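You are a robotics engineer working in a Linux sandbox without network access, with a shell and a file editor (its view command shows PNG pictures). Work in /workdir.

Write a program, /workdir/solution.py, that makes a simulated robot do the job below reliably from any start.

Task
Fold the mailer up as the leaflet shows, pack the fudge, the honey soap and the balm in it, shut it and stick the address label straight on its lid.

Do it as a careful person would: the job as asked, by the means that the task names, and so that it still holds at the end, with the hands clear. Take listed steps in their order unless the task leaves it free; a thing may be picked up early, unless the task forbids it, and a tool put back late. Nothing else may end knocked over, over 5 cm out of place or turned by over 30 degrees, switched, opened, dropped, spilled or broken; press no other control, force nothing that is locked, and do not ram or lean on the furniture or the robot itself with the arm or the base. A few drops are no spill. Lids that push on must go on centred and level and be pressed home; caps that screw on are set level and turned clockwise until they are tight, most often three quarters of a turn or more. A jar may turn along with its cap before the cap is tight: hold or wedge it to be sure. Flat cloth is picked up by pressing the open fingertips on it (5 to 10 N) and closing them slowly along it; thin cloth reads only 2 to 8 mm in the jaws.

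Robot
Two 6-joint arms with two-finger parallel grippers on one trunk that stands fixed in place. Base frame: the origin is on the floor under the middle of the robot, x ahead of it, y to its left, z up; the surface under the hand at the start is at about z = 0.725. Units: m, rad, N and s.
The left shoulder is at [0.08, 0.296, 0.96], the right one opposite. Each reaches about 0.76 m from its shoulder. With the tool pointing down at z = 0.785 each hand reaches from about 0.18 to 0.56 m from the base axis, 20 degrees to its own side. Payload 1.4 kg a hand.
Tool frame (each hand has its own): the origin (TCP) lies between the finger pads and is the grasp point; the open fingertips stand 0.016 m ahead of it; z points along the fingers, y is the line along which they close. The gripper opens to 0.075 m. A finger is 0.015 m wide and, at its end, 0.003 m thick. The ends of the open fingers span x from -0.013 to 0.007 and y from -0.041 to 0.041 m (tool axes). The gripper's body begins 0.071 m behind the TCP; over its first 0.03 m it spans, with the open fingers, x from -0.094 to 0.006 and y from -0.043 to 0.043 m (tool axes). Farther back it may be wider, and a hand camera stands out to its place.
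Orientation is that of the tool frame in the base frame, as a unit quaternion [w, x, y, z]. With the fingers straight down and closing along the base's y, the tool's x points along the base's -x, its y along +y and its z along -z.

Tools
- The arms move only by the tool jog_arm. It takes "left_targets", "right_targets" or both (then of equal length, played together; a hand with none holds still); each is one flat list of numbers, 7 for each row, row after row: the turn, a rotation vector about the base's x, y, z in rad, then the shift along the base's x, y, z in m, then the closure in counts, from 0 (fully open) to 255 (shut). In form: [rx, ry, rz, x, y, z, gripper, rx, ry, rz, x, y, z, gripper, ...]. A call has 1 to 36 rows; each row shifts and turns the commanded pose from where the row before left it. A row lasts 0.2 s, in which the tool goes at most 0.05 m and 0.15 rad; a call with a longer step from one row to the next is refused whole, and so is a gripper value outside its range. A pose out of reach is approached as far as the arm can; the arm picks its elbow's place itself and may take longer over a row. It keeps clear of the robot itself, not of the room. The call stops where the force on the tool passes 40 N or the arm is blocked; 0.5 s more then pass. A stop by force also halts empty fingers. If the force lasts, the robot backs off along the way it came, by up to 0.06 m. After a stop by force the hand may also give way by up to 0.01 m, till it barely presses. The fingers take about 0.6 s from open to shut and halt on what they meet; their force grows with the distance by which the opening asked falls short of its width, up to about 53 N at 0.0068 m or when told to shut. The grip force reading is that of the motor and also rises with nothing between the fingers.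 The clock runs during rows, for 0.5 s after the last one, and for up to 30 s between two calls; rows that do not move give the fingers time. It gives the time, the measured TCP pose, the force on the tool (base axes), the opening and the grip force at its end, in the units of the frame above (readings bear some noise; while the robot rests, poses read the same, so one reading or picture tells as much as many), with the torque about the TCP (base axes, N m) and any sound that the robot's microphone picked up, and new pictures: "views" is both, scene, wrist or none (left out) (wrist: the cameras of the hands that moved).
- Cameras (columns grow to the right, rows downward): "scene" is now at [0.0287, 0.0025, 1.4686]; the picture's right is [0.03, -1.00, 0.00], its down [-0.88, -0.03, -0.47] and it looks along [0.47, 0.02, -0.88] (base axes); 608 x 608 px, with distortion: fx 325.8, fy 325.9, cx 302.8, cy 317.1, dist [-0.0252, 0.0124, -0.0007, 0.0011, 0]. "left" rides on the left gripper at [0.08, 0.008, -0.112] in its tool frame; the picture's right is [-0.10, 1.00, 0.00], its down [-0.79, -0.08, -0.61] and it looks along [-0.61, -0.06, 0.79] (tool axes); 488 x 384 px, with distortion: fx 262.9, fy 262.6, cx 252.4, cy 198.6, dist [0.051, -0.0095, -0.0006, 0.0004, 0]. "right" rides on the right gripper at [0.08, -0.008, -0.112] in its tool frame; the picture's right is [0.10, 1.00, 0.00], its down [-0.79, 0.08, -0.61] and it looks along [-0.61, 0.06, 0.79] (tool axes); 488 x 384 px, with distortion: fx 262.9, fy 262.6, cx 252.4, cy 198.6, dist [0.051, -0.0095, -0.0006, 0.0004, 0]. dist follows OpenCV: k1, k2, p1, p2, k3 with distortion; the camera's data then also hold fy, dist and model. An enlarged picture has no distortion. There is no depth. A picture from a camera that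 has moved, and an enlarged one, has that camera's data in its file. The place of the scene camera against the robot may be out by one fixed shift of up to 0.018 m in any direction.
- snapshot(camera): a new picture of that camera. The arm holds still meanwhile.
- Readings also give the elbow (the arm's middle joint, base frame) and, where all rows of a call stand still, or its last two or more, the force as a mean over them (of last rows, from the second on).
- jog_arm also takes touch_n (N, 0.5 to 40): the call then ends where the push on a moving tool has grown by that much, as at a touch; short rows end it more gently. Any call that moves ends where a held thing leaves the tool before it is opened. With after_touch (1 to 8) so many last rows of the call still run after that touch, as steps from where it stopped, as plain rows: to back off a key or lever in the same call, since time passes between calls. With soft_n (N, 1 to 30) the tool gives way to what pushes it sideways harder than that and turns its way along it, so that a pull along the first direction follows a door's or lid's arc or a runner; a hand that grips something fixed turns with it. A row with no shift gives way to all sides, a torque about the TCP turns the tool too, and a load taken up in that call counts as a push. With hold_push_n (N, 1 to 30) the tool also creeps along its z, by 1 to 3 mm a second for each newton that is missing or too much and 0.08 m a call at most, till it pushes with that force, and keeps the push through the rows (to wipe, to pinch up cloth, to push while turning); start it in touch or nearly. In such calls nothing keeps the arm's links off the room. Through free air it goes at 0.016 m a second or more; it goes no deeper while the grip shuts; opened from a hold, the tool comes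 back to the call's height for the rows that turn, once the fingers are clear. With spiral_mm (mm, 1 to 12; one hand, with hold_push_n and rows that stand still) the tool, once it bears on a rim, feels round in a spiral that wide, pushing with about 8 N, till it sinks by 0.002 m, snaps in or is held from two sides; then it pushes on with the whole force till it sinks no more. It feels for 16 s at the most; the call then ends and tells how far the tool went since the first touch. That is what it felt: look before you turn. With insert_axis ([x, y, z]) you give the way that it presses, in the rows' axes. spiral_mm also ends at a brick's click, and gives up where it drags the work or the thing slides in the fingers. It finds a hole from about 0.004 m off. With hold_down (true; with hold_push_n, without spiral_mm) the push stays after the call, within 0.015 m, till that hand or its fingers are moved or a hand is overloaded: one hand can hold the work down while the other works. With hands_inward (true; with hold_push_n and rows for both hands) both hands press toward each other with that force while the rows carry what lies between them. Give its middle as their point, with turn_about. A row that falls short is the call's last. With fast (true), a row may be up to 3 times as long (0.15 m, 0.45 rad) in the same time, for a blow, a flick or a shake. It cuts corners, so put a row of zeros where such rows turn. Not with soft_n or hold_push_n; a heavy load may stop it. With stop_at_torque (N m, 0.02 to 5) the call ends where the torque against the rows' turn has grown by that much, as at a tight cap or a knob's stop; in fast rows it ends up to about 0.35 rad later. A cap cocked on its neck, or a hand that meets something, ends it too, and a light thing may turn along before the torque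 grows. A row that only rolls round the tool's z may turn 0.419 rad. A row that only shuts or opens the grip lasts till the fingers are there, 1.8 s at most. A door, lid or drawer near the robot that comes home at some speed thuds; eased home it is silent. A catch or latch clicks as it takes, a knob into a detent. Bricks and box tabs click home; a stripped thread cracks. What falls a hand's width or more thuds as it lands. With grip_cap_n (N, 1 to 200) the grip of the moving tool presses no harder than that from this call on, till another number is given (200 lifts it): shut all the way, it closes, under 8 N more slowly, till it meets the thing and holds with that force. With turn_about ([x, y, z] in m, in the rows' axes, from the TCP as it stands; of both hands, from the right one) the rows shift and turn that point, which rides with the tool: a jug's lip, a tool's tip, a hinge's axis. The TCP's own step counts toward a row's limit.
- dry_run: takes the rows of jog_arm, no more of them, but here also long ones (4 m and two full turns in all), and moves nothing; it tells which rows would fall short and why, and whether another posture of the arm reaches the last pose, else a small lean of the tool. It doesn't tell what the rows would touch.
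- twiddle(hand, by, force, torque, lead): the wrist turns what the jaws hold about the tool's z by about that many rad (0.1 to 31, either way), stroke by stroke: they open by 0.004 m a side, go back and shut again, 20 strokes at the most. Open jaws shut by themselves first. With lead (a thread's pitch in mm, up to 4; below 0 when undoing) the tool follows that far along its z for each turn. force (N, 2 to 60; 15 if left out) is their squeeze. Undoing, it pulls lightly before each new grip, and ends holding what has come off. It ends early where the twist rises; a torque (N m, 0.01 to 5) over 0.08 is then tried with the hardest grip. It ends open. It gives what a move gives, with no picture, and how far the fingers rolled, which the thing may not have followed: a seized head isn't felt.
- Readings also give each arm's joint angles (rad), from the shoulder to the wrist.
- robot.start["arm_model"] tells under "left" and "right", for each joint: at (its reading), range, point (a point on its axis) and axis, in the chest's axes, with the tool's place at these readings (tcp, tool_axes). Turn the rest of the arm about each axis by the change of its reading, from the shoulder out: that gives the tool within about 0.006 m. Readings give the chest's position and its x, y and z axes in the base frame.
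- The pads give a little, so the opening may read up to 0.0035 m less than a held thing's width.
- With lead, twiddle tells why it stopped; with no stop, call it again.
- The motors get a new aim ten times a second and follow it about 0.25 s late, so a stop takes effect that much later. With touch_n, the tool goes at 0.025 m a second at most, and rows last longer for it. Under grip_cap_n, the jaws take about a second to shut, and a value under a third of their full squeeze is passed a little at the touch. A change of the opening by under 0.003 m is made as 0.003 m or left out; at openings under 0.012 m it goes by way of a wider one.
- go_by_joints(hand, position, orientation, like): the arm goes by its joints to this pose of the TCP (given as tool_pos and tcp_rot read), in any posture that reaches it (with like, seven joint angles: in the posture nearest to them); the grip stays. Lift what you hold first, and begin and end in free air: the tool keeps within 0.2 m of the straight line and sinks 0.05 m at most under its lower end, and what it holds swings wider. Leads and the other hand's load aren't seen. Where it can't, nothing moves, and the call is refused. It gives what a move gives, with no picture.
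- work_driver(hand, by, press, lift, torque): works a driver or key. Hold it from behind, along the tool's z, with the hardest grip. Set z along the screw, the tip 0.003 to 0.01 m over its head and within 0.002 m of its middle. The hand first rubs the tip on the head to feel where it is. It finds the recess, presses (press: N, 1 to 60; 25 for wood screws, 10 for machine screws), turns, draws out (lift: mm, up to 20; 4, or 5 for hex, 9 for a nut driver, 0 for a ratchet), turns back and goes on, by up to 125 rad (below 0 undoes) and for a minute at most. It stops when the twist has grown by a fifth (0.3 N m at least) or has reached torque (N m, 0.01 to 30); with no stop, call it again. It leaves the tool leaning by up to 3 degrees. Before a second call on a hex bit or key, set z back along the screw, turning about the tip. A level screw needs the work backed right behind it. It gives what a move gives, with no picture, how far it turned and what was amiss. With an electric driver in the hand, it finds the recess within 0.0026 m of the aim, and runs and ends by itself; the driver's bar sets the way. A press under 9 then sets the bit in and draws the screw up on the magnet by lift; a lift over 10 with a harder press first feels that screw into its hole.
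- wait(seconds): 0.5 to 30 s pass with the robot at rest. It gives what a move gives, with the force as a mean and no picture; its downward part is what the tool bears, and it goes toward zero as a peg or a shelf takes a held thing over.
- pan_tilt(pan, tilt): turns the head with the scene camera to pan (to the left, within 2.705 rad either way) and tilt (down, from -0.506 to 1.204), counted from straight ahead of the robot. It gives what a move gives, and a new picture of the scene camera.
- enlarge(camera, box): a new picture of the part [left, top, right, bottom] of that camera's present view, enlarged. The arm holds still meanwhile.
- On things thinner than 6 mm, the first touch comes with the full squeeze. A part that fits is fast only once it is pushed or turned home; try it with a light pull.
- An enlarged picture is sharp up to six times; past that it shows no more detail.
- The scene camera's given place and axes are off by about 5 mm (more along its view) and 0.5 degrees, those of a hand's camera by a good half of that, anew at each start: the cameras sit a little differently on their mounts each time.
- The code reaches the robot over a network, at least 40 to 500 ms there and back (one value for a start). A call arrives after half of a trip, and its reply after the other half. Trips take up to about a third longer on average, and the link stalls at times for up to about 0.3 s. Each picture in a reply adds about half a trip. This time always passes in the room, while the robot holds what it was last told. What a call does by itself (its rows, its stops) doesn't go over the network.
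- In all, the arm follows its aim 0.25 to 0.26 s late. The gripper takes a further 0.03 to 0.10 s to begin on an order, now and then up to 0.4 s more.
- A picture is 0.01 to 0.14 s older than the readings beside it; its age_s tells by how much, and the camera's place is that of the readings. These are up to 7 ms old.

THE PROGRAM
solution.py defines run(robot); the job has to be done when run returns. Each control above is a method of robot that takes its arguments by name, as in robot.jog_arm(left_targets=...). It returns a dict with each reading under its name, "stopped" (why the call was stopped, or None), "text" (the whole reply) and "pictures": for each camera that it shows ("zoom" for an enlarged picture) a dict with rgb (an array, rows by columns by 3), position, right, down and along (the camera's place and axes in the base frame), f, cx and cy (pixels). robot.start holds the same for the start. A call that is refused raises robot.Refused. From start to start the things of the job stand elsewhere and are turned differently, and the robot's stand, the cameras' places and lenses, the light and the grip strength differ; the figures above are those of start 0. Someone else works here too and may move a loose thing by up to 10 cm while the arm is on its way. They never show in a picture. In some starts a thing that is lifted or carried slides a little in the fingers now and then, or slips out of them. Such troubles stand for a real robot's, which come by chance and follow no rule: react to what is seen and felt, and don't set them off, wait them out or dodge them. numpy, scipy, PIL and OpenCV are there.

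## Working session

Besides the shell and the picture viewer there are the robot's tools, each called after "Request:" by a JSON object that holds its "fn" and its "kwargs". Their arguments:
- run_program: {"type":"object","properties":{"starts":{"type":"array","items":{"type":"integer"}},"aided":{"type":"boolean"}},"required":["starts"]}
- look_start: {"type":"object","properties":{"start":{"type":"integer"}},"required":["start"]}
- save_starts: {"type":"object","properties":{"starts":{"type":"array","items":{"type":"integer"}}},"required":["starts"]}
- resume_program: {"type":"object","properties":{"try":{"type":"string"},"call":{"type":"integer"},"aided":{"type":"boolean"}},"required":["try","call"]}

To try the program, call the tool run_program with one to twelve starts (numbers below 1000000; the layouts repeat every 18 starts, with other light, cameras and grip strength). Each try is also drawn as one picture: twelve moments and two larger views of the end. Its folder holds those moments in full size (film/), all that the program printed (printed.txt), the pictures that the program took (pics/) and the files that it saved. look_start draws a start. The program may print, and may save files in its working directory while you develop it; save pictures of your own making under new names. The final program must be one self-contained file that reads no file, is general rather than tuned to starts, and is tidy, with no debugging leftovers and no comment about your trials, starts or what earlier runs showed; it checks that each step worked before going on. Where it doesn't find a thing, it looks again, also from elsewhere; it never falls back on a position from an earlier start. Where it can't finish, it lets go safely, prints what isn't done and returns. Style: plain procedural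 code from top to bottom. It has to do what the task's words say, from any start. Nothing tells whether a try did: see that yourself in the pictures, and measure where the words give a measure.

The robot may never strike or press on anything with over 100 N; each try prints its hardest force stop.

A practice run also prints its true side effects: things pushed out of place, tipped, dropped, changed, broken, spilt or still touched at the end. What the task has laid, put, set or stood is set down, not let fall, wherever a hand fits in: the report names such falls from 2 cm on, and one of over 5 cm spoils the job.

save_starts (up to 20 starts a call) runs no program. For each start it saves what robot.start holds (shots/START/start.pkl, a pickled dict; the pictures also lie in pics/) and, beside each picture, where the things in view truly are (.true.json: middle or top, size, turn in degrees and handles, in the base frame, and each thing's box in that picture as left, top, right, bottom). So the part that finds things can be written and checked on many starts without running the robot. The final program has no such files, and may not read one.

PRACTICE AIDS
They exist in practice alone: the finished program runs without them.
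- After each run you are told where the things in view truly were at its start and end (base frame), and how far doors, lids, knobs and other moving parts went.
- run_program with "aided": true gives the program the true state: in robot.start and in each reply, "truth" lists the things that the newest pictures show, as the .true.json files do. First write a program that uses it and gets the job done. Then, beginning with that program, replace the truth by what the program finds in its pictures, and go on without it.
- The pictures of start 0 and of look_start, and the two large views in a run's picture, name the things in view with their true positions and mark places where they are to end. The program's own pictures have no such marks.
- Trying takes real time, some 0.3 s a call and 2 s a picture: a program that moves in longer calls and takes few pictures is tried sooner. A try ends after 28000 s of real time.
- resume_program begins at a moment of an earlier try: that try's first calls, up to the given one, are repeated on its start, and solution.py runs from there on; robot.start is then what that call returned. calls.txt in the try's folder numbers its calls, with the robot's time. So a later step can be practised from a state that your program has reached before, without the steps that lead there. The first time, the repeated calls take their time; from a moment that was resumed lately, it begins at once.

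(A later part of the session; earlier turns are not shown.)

```bash
cd /workdir; ls; ls src dev; wc -l src/*
```

```text
dev
pics
runs
shots
solution.py
src
start0
dev:
build.py
cal1.pkl
cal1.py
cal2.py
cal3.py
devtools.py
e1.py
e2.py
genposes.py
geo1.py
keep_ears.py
keep_front.py
kin.py
layouts.py
lib0.py
m.py
o1.py
o2.py
o3.py
o4.py
o5.py
o6.py
o7.py
off.py
p.sh
poses.py
probe_rows.pkl
rect.py
vis0.py
x0.py
x1.py
x10.py
x11.py
x11b.py
x11c.py
x11d.py
x11e.py
x11f.py
x12.py
x13.py
x2.py
x3.py
x4.py
x5.py
x6.py
x7.py
x8.py
x9.py

src:
10_base.py
20_arm.py
30_cam.py
35_model.py
40_blank.py
45_track.py
50_start.py
60_fold.py
  120 src/10_base.py
  181 src/20_arm.py
   70 src/30_cam.py
   40 src/35_model.py
  114 src/40_blank.py
   74 src/45_track.py
   55 src/50_start.py
  151 src/60_fold.py
  805 total
```

```bash
cd /workdir; cat src/10_base.py src/20_arm.py
```

```text
"""Fold a roll-end mailer, pack it, shut it and label it.

Poses are 4x4 matrices. Lengths are in millimetres and angles in degrees, except at the robot's interface.
The mailer's frame lies under the middle of its floor: u towards the lid, v to the left, w up.
"""
import re

import cv2
import numpy as np
from scipy.ndimage import map_coordinates

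SIDES = ("left", "right")
SIGN = {"left": 1, "right": -1}
OTHER = {"left": "right", "right": "left"}
TABLE = 725.0
TIP = 16.0
OPEN = 75.0
JOINTS = [0, 1, 3, 4, 5, 6]
STIFFNESS = np.array([500, 500, 350, 18, 13, 11.0])
X, Y, Z = np.eye(3)
S = {}


class Failed(Exception):
    """A step did not work and cannot be made good."""


# ---------------------------------------------------------------- geometry

def vec(*a):
    return np.array(a, float)


def unit(v):
    v = np.asarray(v, float)
    return v / np.linalg.norm(v, axis=-1, keepdims=True)


def rodrigues(w):
    return cv2.Rodrigues(np.asarray(w, float))[0]


def rotvec(R):
    w = 0.5 * vec(R[2, 1] - R[1, 2], R[0, 2] - R[2, 0], R[1, 0] - R[0, 1])
    s, c = np.linalg.norm(w), 0.5 * (R[0, 0] + R[1, 1] + R[2, 2] - 1)
    if s < 1e-6:
        return w if c > 0 else cv2.Rodrigues(np.ascontiguousarray(R[:3, :3]))[0].ravel()
    return w * np.arctan2(s, c) / s


def pose(R=None, p=(0, 0, 0)):
    T = np.eye(4)
    if R is not None:
        T[:3, :3] = R[:3, :3]
    T[:3, 3] = p
    return T


def shift(*p):
    return pose(None, p if len(p) == 3 else p[0])


def turn(axis, degrees, about=(0, 0, 0)):
    R = rodrigues(unit(axis) * np.radians(degrees))
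    return pose(R, about - R @ np.asarray(about, float))


def twist(x):
    return pose(rodrigues(x[:3]), x[3:6])


def inv(T):
    return pose(T[:3, :3].T, -T[:3, :3].T @ T[:3, 3])


def apply(T, points):
    return np.asarray(points, float) @ T[:3, :3].T + T[:3, 3]


def squared_up(R):
    u, _, vt = np.linalg.svd(np.asarray(R, float))
    return u @ vt


def blend(A, B, s):
    R = rodrigues(s * rotvec(B[:3, :3] @ A[:3, :3].T)) @ A[:3, :3]
    return pose(R, A[:3, 3] + s * (B[:3, 3] - A[:3, 3]))


def gap(A, B):
    """Distance (mm) and angle (degrees) between two poses."""
    return np.linalg.norm(A[:3, 3] - B[:3, 3]), np.degrees(np.linalg.norm(rotvec(A[:3, :3] @ B[:3, :3].T)))


def heading(T):
    return np.degrees(np.arctan2(T[1, 0], T[0, 0]))


def wrap(degrees, period=360.0):
    return (degrees + period / 2) % period - period / 2


def hand(p, yaw=0.0, pitch=0.0, roll=0.0):
    """Pose of the fingertips at p. With no angles they point down and the hand's camera is on the -x side.

    yaw turns the hand about the vertical, pitch swings the tips away from the camera's side,
    roll swings them to the hand's left.
    """
    down = pose(np.diag([-1.0, 1.0, -1.0]))
    return shift(p) @ turn(Z, yaw) @ turn(Y, -pitch) @ turn(X, roll) @ down


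def gauss_newton(residuals, x, steps, rounds=6):
    """Least squares with numeric derivatives; returns the solution and its normal matrix."""
    x = np.array(x, float)
    for _ in range(rounds):
        r = residuals(x)
        J = np.stack([(residuals(x + d) - r) / s for d, s in zip(np.diag(steps), steps)], 1)
        x -= np.linalg.solve(J.T @ J, J.T @ r)
    return x, J.T @ J


# ---------------------------------------------------------------- arms

def read_arm(start, side):
    """Kinematic model of an arm. Its tool point is the middle of the fingertips."""
    m = start["arm_model"][side]
    chest = 1e3 * np.array(start["chest position"])
    tcp = pose(squared_up(np.array(m["tool_axes"]).T), 1e3 * np.array(m["tcp"]) + chest)
    arm = {"at": np.array(m["at"])[JOINTS], "range": np.array(m["range"])[JOINTS],
           "point": 1e3 * np.array(m["point"])[JOINTS] + chest, "axis": unit(np.array(m["axis"])[JOINTS]),
           "tip": tcp @ shift(0, 0, TIP), "error": np.zeros(18), "views": [], "width": OPEN}
    arm["eye"] = inv(arm["tip"]) @ given_camera(start["pictures"][side])
    arm["aim"] = np.array(start[side + "_joint angles"])[JOINTS]
    arm["sent"] = read_tcp(start, side)
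    return arm


def read_tcp(reply, side):
    w, *v = reply[side + "_tcp_rot"]
    n = np.linalg.norm(v)
    return pose(rodrigues(np.array(v) / n * 2 * np.arctan2(n, w)), 1e3 * np.array(reply[side + "_tool_pos"]))


def chain(arm, q):
    """Fingertip pose, joint points and joint axes of the nominal arm."""
    R, t, points, axes = np.eye(3), np.zeros(3), [], []
    for point, axis, angle in zip(arm["point"], arm["axis"], q - arm["at"]):
        points.append(R @ point + t)
        axes.append(R @ axis)
        R = R @ rodrigues(axis * angle)
        t = points[-1] - R @ point
    return pose(R, t) @ arm["tip"], np.array(points), np.array(axes)


def mount(arm, error):
    return shift(arm["point"][0]) @ twist(error[6:12]) @ shift(-arm["point"][0])


def true_tip(arm, q, error=None):
    error = arm["error"] if error is None else error
    return mount(arm, error) @ chain(arm, q + error[:6])[0]


def true_eye(arm, q, error=None):
    error = arm["error"] if error is None else error
    return true_tip(arm, q, error) @ arm["eye"] @ twist(error[12:])


def solve(arm, T, q=None):
    """Joint readings that truly bring the fingertips to T, and how far (mm) they fall short."""
    offset = arm["error"][:6]
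    goal = inv(mount(arm, arm["error"])) @ T
    q = np.array(arm["aim"] if q is None else q)
    low, high = arm["range"].T + [[0.02], [-0.02]]
    for _ in range(40):
        now, points, axes = chain(arm, q + offset)
        e = np.r_[goal[:3, 3] - now[:3, 3], 150 * rotvec(goal[:3, :3] @ now[:3, :3].T)]
        if np.linalg.norm(e) < 0.02:
            break
        J = np.vstack([np.cross(axes, now[:3, 3] - points).T, 150 * axes.T])
        step = J.T @ np.linalg.solve(J @ J.T + 25 * np.eye(6), e)
        q = np.clip(q + step * min(1, 0.4 / np.abs(step).max()), low, high)
    return q, np.linalg.norm(e)


def joints(side):
    return np.array(S["reply"][side + "_joint angles"])[JOINTS]


def tip(side):
    """Where the fingertips truly are."""
    return true_tip(S[side], joints(side))


def aim(side):
    """Where the fingertips were last told to be."""
    return true_tip(S[side], S[side]["aim"])


def opening(side):
    return 1e3 * S["reply"][side + "_gripper_width"]


def force(side):
    return np.array(S["reply"][side + "_contact_force"])


def posture(side, T):
    """Joint readings for a pose, in the arm's usual posture; None where it is out of reach."""
    q, short = solve(S[side], T, S[side]["at"])
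    return q if short < 0.5 else None


def waypoints(side, path, speed):
    """Cuts a path into rows of (joint readings, opening).

    Its items are poses (reached in a straight line), joint readings, openings, or pairs of a place and an opening.
    """
    arm = S[side]
    T, width, q, rows = aim(side), arm["width"], arm["aim"], []
    for item in path:
        place, goal_width = item if isinstance(item, tuple) else (T, item) if np.isscalar(item) else (item, width)
        by_joints, start = place.ndim == 1, q
        goal = true_tip(arm, place) if by_joints else place
        far, angle = gap(T, goal)
        if by_joints:
            passed = [true_tip(arm, start + s * (place - start)) for s in np.linspace(0, 1, 9)]
            far, angle = 8 * np.max([gap(A, B) for A, B in zip(passed, passed[1:])], 0)
        count = max(1, int(np.ceil(max(far / (0.2 * speed), angle / min(8.0, 0.2 * speed), abs(goal_width - width) / 25) - 1e-3)))
        for s in np.arange(1, count + 1) / count:
            q, short = (start + s * (place - start), 0) if by_joints else solve(arm, blend(T, goal, s), q)
            if short > 8:
                raise Failed(f"the {side} hand cannot reach {np.round(goal[:3, 3])}")
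            rows.append((q, width + (goal_width - width) * s))
        T, width = goal, goal_width
    return rows


def move(paths, speed=150.0, settle=0, views=None, **options):
    """Plays a path for one hand or both ({side: path}); the shorter one is stretched to end with the other."""
    plans = {side: waypoints(side, path, speed) for side, path in paths.items()}
    count = max(len(rows) for rows in plans.values())
    for side, rows in plans.items():
        knots = np.array([np.r_[S[side]["aim"], S[side]["width"]]] + [np.r_[q, width] for q, width in rows])
        at = np.r_[np.arange(1, count + 1) * len(rows) / count, [len(rows)] * settle]
        plans[side] = np.stack([np.interp(at, np.arange(len(knots)), column) for column in knots.T], 1)
    total = count + settle
    size = int(np.ceil(total / np.ceil(total / 36)))
    for first in range(0, total, size):
        call, sent = dict(options), {}
        for side, rows in plans.items():
            call[side + "_targets"], sent[side] = targets(side, rows[first:first + size])
        if views and first + size >= total:
            call["views"] = views
        S["reply"] = S["robot"].jog_arm(**call)
        if S["reply"]["stopped"] or any("out of reach" in key for key in S["reply"]):
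            for side in plans:
                take_stock(side, sent[side])
            break
    return S["reply"]


def targets(side, rows):
    """The robot's relative rows for these joint readings and openings, and the commanded poses they pass."""
    arm, flat = S[side], []
    sent = [arm["sent"]]
    for row in rows:
        T = chain(arm, row[:6])[0] @ shift(0, 0, -TIP)
        w, d = rotvec(T[:3, :3] @ arm["sent"][:3, :3].T), (T[:3, 3] - arm["sent"][:3, 3]) / 1e3
        w, d = w * min(1, 0.149 / (np.linalg.norm(w) + 1e-9)), d * min(1, 0.0498 / (np.linalg.norm(d) + 1e-9))
        arm["sent"] = pose(rodrigues(w) @ arm["sent"][:3, :3], arm["sent"][:3, 3] + 1e3 * d)
        arm["aim"], arm["width"] = row[:6], row[6]
        flat += [*map(float, w), *map(float, d), float(np.clip(255 * (1 - row[6] / OPEN), 0, 255))]
        sent.append(arm["sent"])
    return flat, sent


def take_stock(side, sent):
    """After a stop the robot's command lies on the last row's line, as far along as the hand got, or at the hand."""
    arm, why = S[side], S["reply"]["stopped"] or ""
    T = chain(arm, joints(side))[0] @ shift(0, 0, -TIP)
    row = re.search(r"row (\d+)", why)
    if row and "row's line" in why:
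        A, B = sent[int(row[1]) - 1:][:2]
        d = B[:3, 3] - A[:3, 3]
        T = blend(A, B, (T[:3, 3] - A[:3, 3]) @ d / (d @ d) if d @ d > 0.01 else 0)
    arm["sent"] = T
    arm["aim"] = solve(dict(arm, error=np.zeros(18)), T @ shift(0, 0, TIP), joints(side))[0]


def go(side, *path, **options):
    return move({side: path}, **options)


def travel(side, goal, width=None, **options):
    """Goes through free air by the joints."""
    q = posture(side, goal)
    if q is None:
        raise Failed(f"the {side} hand cannot reach {np.round(goal[:3, 3])}")
    return go(side, (q, S[side]["width"] if width is None else width), speed=220, **options)
```

```bash
cd /workdir; cat src/30_cam.py src/35_model.py src/40_blank.py src/45_track.py
```

```text
# ---------------------------------------------------------------- cameras

def given_camera(picture):
    axes = np.stack([picture["right"], picture["down"], picture["along"]], 1)
    return pose(squared_up(axes), 1e3 * np.array(picture["position"]))


def view_of(picture, camera):
    """A picture with its lens, the best known pose of its camera and a measure of yellowness."""
    rgb = picture["rgb"][..., :3].astype(np.float32)
    view = {"rgb": rgb, "camera": camera, "f": vec(picture["f"], picture.get("fy") or picture["f"]),
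            "centre": vec(picture["cx"], picture["cy"]), "dist": picture.get("dist"),
            "yellow": (np.minimum(rgb[..., 0], rgb[..., 1]) - rgb[..., 2]) / (rgb.sum(-1) + 20)}
    if camera == "scene":
        view["pose"] = S["scene"] @ given_camera(picture)
    else:
        view["joints"] = joints(camera)
        view["pose"] = true_eye(S[camera], view["joints"])
    return view


def snapshot(camera):
    return view_of(S["robot"].snapshot(camera=camera)["pictures"][camera], camera)


def close_up(points, margin=10.0):
    """An enlarged scene picture that holds these points."""
    spots = project(S["overview"], points)
    middle, half = (spots.max(0) + spots.min(0)) / 2, max(51, (spots.max(0) - spots.min(0)).max() / 2 + margin)
    size = S["overview"]["rgb"].shape[0]
    half = min(half, size / 2 - 1)
    middle = np.clip(middle, half, size - 1 - half)
    box = [int(v) for v in (*(middle - half), *(middle + half))]
    return view_of(S["robot"].enlarge(camera="scene", box=box)["pictures"]["zoom"], "scene")


def project(view, points, camera_pose=None):
    c = apply(inv(view["pose"] if camera_pose is None else camera_pose), points)
    depth = np.maximum(c[..., 2], 1.0)
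    x, y = c[..., 0] / depth, c[..., 1] / depth
    if view["dist"] is not None:
        k1, k2, p1, p2, k3 = view["dist"]
        r2 = np.minimum(x * x + y * y, 3.0)
        k = 1 + r2 * (k1 + r2 * (k2 + r2 * k3))
        x, y = x * k + 2 * p1 * x * y + p2 * (r2 + 2 * x * x), y * k + p1 * (r2 + 2 * y * y) + 2 * p2 * x * y
    return np.stack([x, y], -1) * view["f"] + view["centre"]


def sample(image, spots, order=1):
    return map_coordinates(image, [spots[..., 1], spots[..., 0]], order=order, mode="constant")


def from_above(view, image, frame, xs, ys):
    """The image as it lies on the x-y plane of a frame: rows go with xs, columns with ys."""
    x, y = np.meshgrid(xs, ys, indexing="ij")
    spots = project(view, apply(frame, np.stack([x, y, 0 * x], -1))).astype(np.float32)
    return cv2.remap(image, spots[..., 0], spots[..., 1], cv2.INTER_LINEAR)


def unhidden(view):
    """1 where the picture shows the room, 0 at its rim and behind the shut fingers of its own hand."""
    mask = np.zeros(view["rgb"].shape[:2], np.uint8)
    mask[3:-3, 3:-3] = 1
    if view["camera"] != "scene":
        own = [(235, 148), (210, 200), (165, 250), (160, 275), (90, 285), (90, 384), (445, 384), (445, 285),
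               (345, 270), (335, 240), (290, 195), (270, 148)]
        cv2.fillPoly(mask, [np.array(own)], 0)
    return mask


# ---------------------------------------------------------------- the mailer's panels and creases

CARD = 3.0
HALF_PANELS = {  # parent, crease's axis, a point on it, outline of the left half or left panel on the flat blank
    "floor": (None, Y, (0, 0), [(-56.5, 0), (-56.5, 93.4), (56.5, 93.4), (56.5, 0)]),
    "front": ("floor", Y, (-56.5, 0), [(-108.2, 0), (-111.3, 7.4), (-118.7, 10.5), (-118.7, 90.3), (-56.5, 90.3), (-56.5, 0)]),
    "back": ("floor", -Y, (56.5, 0), [(56.5, 0), (56.5, 90.3), (119.06, 90.3), (119.06, 0)]),
    "lid": ("back", -Y, (119.06, 0), [(119.06, 0), (119.06, 83.6), (228.6, 83.6), (228.6, 0)]),
    "tuck": ("lid", -Y, (228.6, 0), [(228.6, 0), (228.6, 77.6), (266, 77.6), (275, 75.2), (282.8, 68), (286, 60), (286, 0)]),
    "front ear": ("front", X, (0, 89.85), [(-116.9, 89.85), (-115, 117.8), (-101.8, 142.3), (-63.6, 142.3), (-59.8, 138.6), (-59.8, 89.85)]),
    "back ear": ("back", X, (0, 89.85), [(59.8, 89.85), (59.8, 138.6), (63.6, 142.3), (101.8, 142.3), (115, 117.8), (116.9, 89.85)]),
    "wing": ("lid", X, (0, 82.1), [(122, 82.1), (126.6, 99.2), (133.8, 109.6), (143.9, 119), (156, 127.8), (169.2, 136.3),
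                                   (203.8, 136.3), (223.2, 82.1)]),
    "outer": ("floor", X, (0, 93.4), [(-57.9, 93.4), (-57.9, 156.3), (57.9, 156.3), (57.9, 93.4)]),
    "top": ("outer", X, (0, 156.3), [(-53.8, 156.3), (-53.8, 163.1), (53.8, 163.1), (53.8, 156.3)]),
    "inner": ("top", X, (0, 163.1), [(-53.6, 163.1), (-50.9, 224), (50.9, 224), (53.6, 163.1)]),
}


def build_panels():
    panels = {}
    for name, (parent, axis, (u, v), half) in HALF_PANELS.items():
        half = np.array(half, float)
        if v == 0:
            panels[name] = (parent, axis, vec(u, 0, CARD / 2), np.vstack([half, half[-2:0:-1] * [1, -1]]))
        for side in SIDES if v else ():
            above = parent if parent in panels else f"{side} {parent}"
            panels[f"{side} {name}"] = (above, SIGN[side] * axis, vec(0, SIGN[side] * v, CARD / 2), (half * [1, SIGN[side]])[::SIGN[side]])
    return panels


PANELS = build_panels()


def panel_pose(name, angles):
    """Carries points of a panel from the flat blank to their place in the mailer's frame."""
    parent, axis, point, _ = PANELS[name]
    return np.eye(4) if parent is None else panel_pose(parent, angles) @ turn(axis, angles.get(name, 0.0), point)


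# ---------------------------------------------------------------- the flat blank, and calibration against it

RIM = [  # free edges of the left half, clockwise as seen from above
    [(-118.7, 10.5), (-118.7, 90.3)],
    [(-116.9, 90.3), (-115.0, 117.8), (-101.8, 142.3), (-63.6, 142.3), (-59.8, 138.6)],
    [(-57.9, 145), (-57.9, 157)],
    [(-53.8, 158), (-50.9, 224.0), (-42, 224.0)], [(-18, 224.0), (18, 224.0)], [(42, 224.0), (50.9, 224.0), (53.8, 158)],
    [(57.9, 157), (57.9, 145)],
    [(59.8, 138.6), (63.6, 142.3), (101.8, 142.3), (115.3, 117.8), (116.8, 95)],
    [(126.6, 99.2), (133.8, 109.6), (143.9, 119), (156, 127.8), (169.2, 136.3), (203.8, 136.3), (222.7, 83.6)],
    [(231, 77.6), (266, 77.6), (275, 75.2), (282.8, 68), (286, 60), (286, 0)],
]
SLOTS = [[(u, 84.6), (u + 24, 84.6), (u + 24, 89.4), (u, 89.4), (u, 84.6)] for u in (-42, 18)]


def edge_points(lines, spacing=3.0):
    """Points along the edges of both halves of the blank's top face, with their outward normals."""
    points, normals = [], []
    for line in lines:
        for a, b in zip(np.array(line[:-1], float), np.array(line[1:], float)):
            count = max(1, int(np.linalg.norm(b - a) / spacing))
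            du, dv = unit(b - a)
            for u, v in a + np.outer((np.arange(count) + 0.5) / count, b - a):
                points += [(u, v, CARD), (u, -v, CARD)]
                normals += [(-dv, du, 0), (-dv, -du, 0)]
    return np.array(points), np.array(normals)


def find_edges(view, points, normals, tangents, reach, camera_pose=None):
    """Looks across each model edge for the step from card to background.

    Gives the spots found, the edges' normals in the picture and which of them were found.
    """
    spots = project(view, points, camera_pose)
    along = unit(project(view, points + tangents, camera_pose) - spots + 1e-9)
    across = np.stack([-along[:, 1], along[:, 0]], 1)
    across *= np.sign(((project(view, points + normals, camera_pose) - spots) * across).sum(1))[:, None]
    s = np.arange(-reach - 2, reach + 2.01, 0.5)
    lines = spots[:, None] + across[:, None] * s[None, :, None]
    warmth = sample(view["rgb"][..., 0] - view["rgb"][..., 2], lines)
    yellow, free = sample(view["yellow"], lines), sample(unhidden(view), lines, 0)
    step, s = warmth[:, 2:-6] - warmth[:, 6:-2], s[4:-4]
    valid = step * (yellow[:, :-8] > 0.15) * (yellow[:, 8:] < 0.1) * free[:, :-8] * free[:, 8:]
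    best = (np.minimum(valid, 60) * np.exp(-0.5 * (s / reach) ** 2) if reach > 6 else valid).argmax(1)
    each, inner = np.arange(len(best)), np.clip(best, 1, len(s) - 2)
    a, b, c = (step[each, inner + k] for k in (-1, 0, 1))
    offset = s[inner] + 0.5 * np.clip(0.5 * (a - c) / np.minimum(a - 2 * b + c, -1e-3), -1, 1)
    return spots + across * offset[:, None], across, (valid[each, best] > 15) & (best == inner)


def locate_camera(view, blank, reaches=(40, 30, 20, 12, 8, 5, 3, 3)):
    """The camera's pose from the outline of the flat blank, with its weight matrix; None if it does not fit."""
    points, normals = edge_points(RIM + SLOTS)
    points, normals = apply(blank, points), normals @ blank[:3, :3].T
    tangents, T = np.cross(normals, Z), view["pose"]
    for reach in reaches:
        spots, across, found = find_edges(view, points, normals, tangents, reach, T)
        if found.sum() < 60:
            return None
        stiff = vec(55, 55, 55, 0.3, 0.3, 0.3) * reach if reach > 6 else np.full(6, 1e-3)
        for _ in range(3):
            def miss(x):
                return ((project(view, points[found], T @ twist(x)) - spots[found]) * across[found]).sum(1)
            r = miss(np.zeros(6))
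            weight = 1 / np.sqrt(1 + (r / max(0.5, (reach - 2) / 4)) ** 2)
            x, H = gauss_newton(lambda x: np.r_[weight * miss(x), stiff * x], np.zeros(6), [1e-5] * 3 + [1e-2] * 3, 1)
            T = T @ twist(x)
    return (T, H) if np.mean(np.abs(r) < 1.0) > 0.75 else None


def blank_mask(us, vs):
    half = np.array([p for line in RIM for p in line])
    outline = np.vstack([half, half[::-1] * [1, -1]])
    mask = np.zeros((len(us), len(vs)), np.float32)
    cells = np.stack([(outline[:, 1] - vs[0]) / (vs[1] - vs[0]), (outline[:, 0] - us[0]) / (us[1] - us[0])], 1)
    cv2.fillPoly(mask, [np.round(cells * 16).astype(np.int32)], 1.0, shift=4)
    return mask


def search_blank(view):
    """The flat blank's pose on the table, by trying its shape in every direction; None if it is not in sight."""
    us, vs = np.arange(-150, 316, 4.0), np.arange(-256, 257, 4.0)
    shape = 2 * blank_mask(us, vs) - 1
    card = (view["yellow"] > 0.17).astype(np.float32)
    xs = np.arange(-600, 601, 4.0)
    best = (0.0, None)
    for angle in range(-90, 91, 3):
        frame = shift(400, 0, TABLE) @ turn(Z, angle)
        score = cv2.matchTemplate(from_above(view, card, frame @ shift(0, 0, CARD), xs, xs), shape, cv2.TM_CCORR)
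        i, j = np.unravel_index(score.argmax(), score.shape)
        if score[i, j] > best[0]:
            best = (score[i, j], frame @ shift(xs[i] - us[0], xs[j] - vs[0], 0))
    return best[1] if best[0] > 0.6 * (shape > 0).sum() else None


def fit_arm(side):
    """Joint offsets, mount error and camera error that explain the hand camera's views of the blank."""
    arm = S[side]
    spread = np.r_[[0.04] * 6, [0.012] * 3, 25, 25, 6, [0.005] * 3, [2.5] * 3]
    slack = np.diag([0.002] * 3 + [0.6] * 3) ** 2
    weights = [np.linalg.inv(np.linalg.cholesky(2 * np.linalg.inv(H) + slack)) for _, _, H in arm["views"]]

    def misses(error):
        deltas = [inv(T) @ true_eye(arm, q, error) for q, T, _ in arm["views"]]
        return np.array([W @ np.r_[rotvec(D), D[:3, 3]] for W, D in zip(weights, deltas)])

    trust = np.ones((len(weights), 1))
    for _ in range(3):
        arm["error"], _ = gauss_newton(lambda e: np.r_[(trust * misses(e)).ravel(), e / spread], arm["error"], spread * 1e-3, 2)
        sizes = np.linalg.norm(misses(arm["error"]), axis=1, keepdims=True)
        trust = 1 / np.sqrt(1 + (sizes / 5) ** 2)
    return sizes.ravel()


# ---------------------------------------------------------------- following the mailer as it is folded

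def rim_samples(outline, spacing=5.0):
    """Points along a panel's outline on both faces, with the outline's direction at each."""
    points, tangents = [], []
    for a, b in zip(outline, np.roll(outline, -1, 0)):
        count = int(np.linalg.norm(b - a) / spacing)
        for k in range(count):
            points += [(*(a + (b - a) * (k + 0.5) / count), w) for w in (0.0, CARD)]
            tangents += [(*unit(b - a), 0.0)] * 2
    return np.array(points), np.array(tangents)


RIMS = {name: rim_samples(panel[3]) for name, panel in PANELS.items()}


def corners(name, box, angles):
    outline = PANELS[name][3]
    return apply(box @ panel_pose(name, angles), [(*p, w) for w in (0.0, CARD) for p in outline])


def silhouette(view, box, angles):
    mask = np.zeros(view["yellow"].shape, np.uint8)
    for name in PANELS:
        hull = cv2.convexHull(np.clip(project(view, corners(name, box, angles)), -4000, 4000).astype(np.float32))
        cv2.fillConvexPoly(mask, np.round(hull * 16).astype(np.int32), 1, shift=4)
    return mask


def placed_rims(box, angles):
    poses = {name: box @ panel_pose(name, angles) for name in PANELS}
    points = np.vstack([apply(poses[name], RIMS[name][0]) for name in PANELS])
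    tangents = np.vstack([RIMS[name][1] @ poses[name][:3, :3].T for name in PANELS])
    middles = np.vstack([[apply(poses[name], RIMS[name][0].mean(0))] * len(RIMS[name][0]) for name in PANELS])
    return points, tangents, unit(points - middles)


def fit_mailer(view, box, angles, loose, reaches=(30, 20, 12, 8, 5, 3, 3)):
    """The pose, and the crease angles named in loose (with their spreads), that match the card's silhouette.

    Also gives the share of the silhouette that was found where it should be.
    """
    names = list(loose)
    spread = np.r_[20, 20, 8, [loose[name] for name in names]]

    def state(x):
        return box @ shift(x[0], x[1], 0) @ turn(Z, x[2]), {**angles, **{n: angles.get(n, 0.0) + d for n, d in zip(names, x[3:])}}

    x = np.zeros(len(spread))
    for reach in reaches:
        points, tangents, outward = placed_rims(*state(x))
        spots, across, found = find_edges(view, points, outward, tangents, reach)
        model = project(view, points)
        rim = (sample(silhouette(view, *state(x)), model + 2.0 * across, 0) == 0) & (sample(unhidden(view), model, 0) == 1)
        found &= rim

        def miss(x):
            return ((project(view, placed_rims(*state(x))[0][found]) - spots[found]) * across[found]).sum(1)

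        for _ in range(2):
            scale = max(0.7, (reach - 2) / 4)
            weight = 0.4 / scale / np.sqrt(1 + (miss(x) / scale) ** 2)
            x, _ = gauss_newton(lambda x: np.r_[weight * miss(x), x / spread], x, np.full(len(x), 0.01), 1)
    return (*state(x), (np.abs(miss(x)) < 1.5).sum() / max(1, rim.sum()))


def look_at_mailer(**loose):
    """Updates the mailer's pose and creases from the scene camera."""
    view = close_up(np.vstack([corners(name, S["box"], S["angles"]) for name in PANELS]), 12)
    spreads = {name: 8.0 for name, angle in S["angles"].items() if angle}
    S["box"], S["angles"], share = fit_mailer(view, S["box"], S["angles"], {**spreads, **loose})
    return share
```

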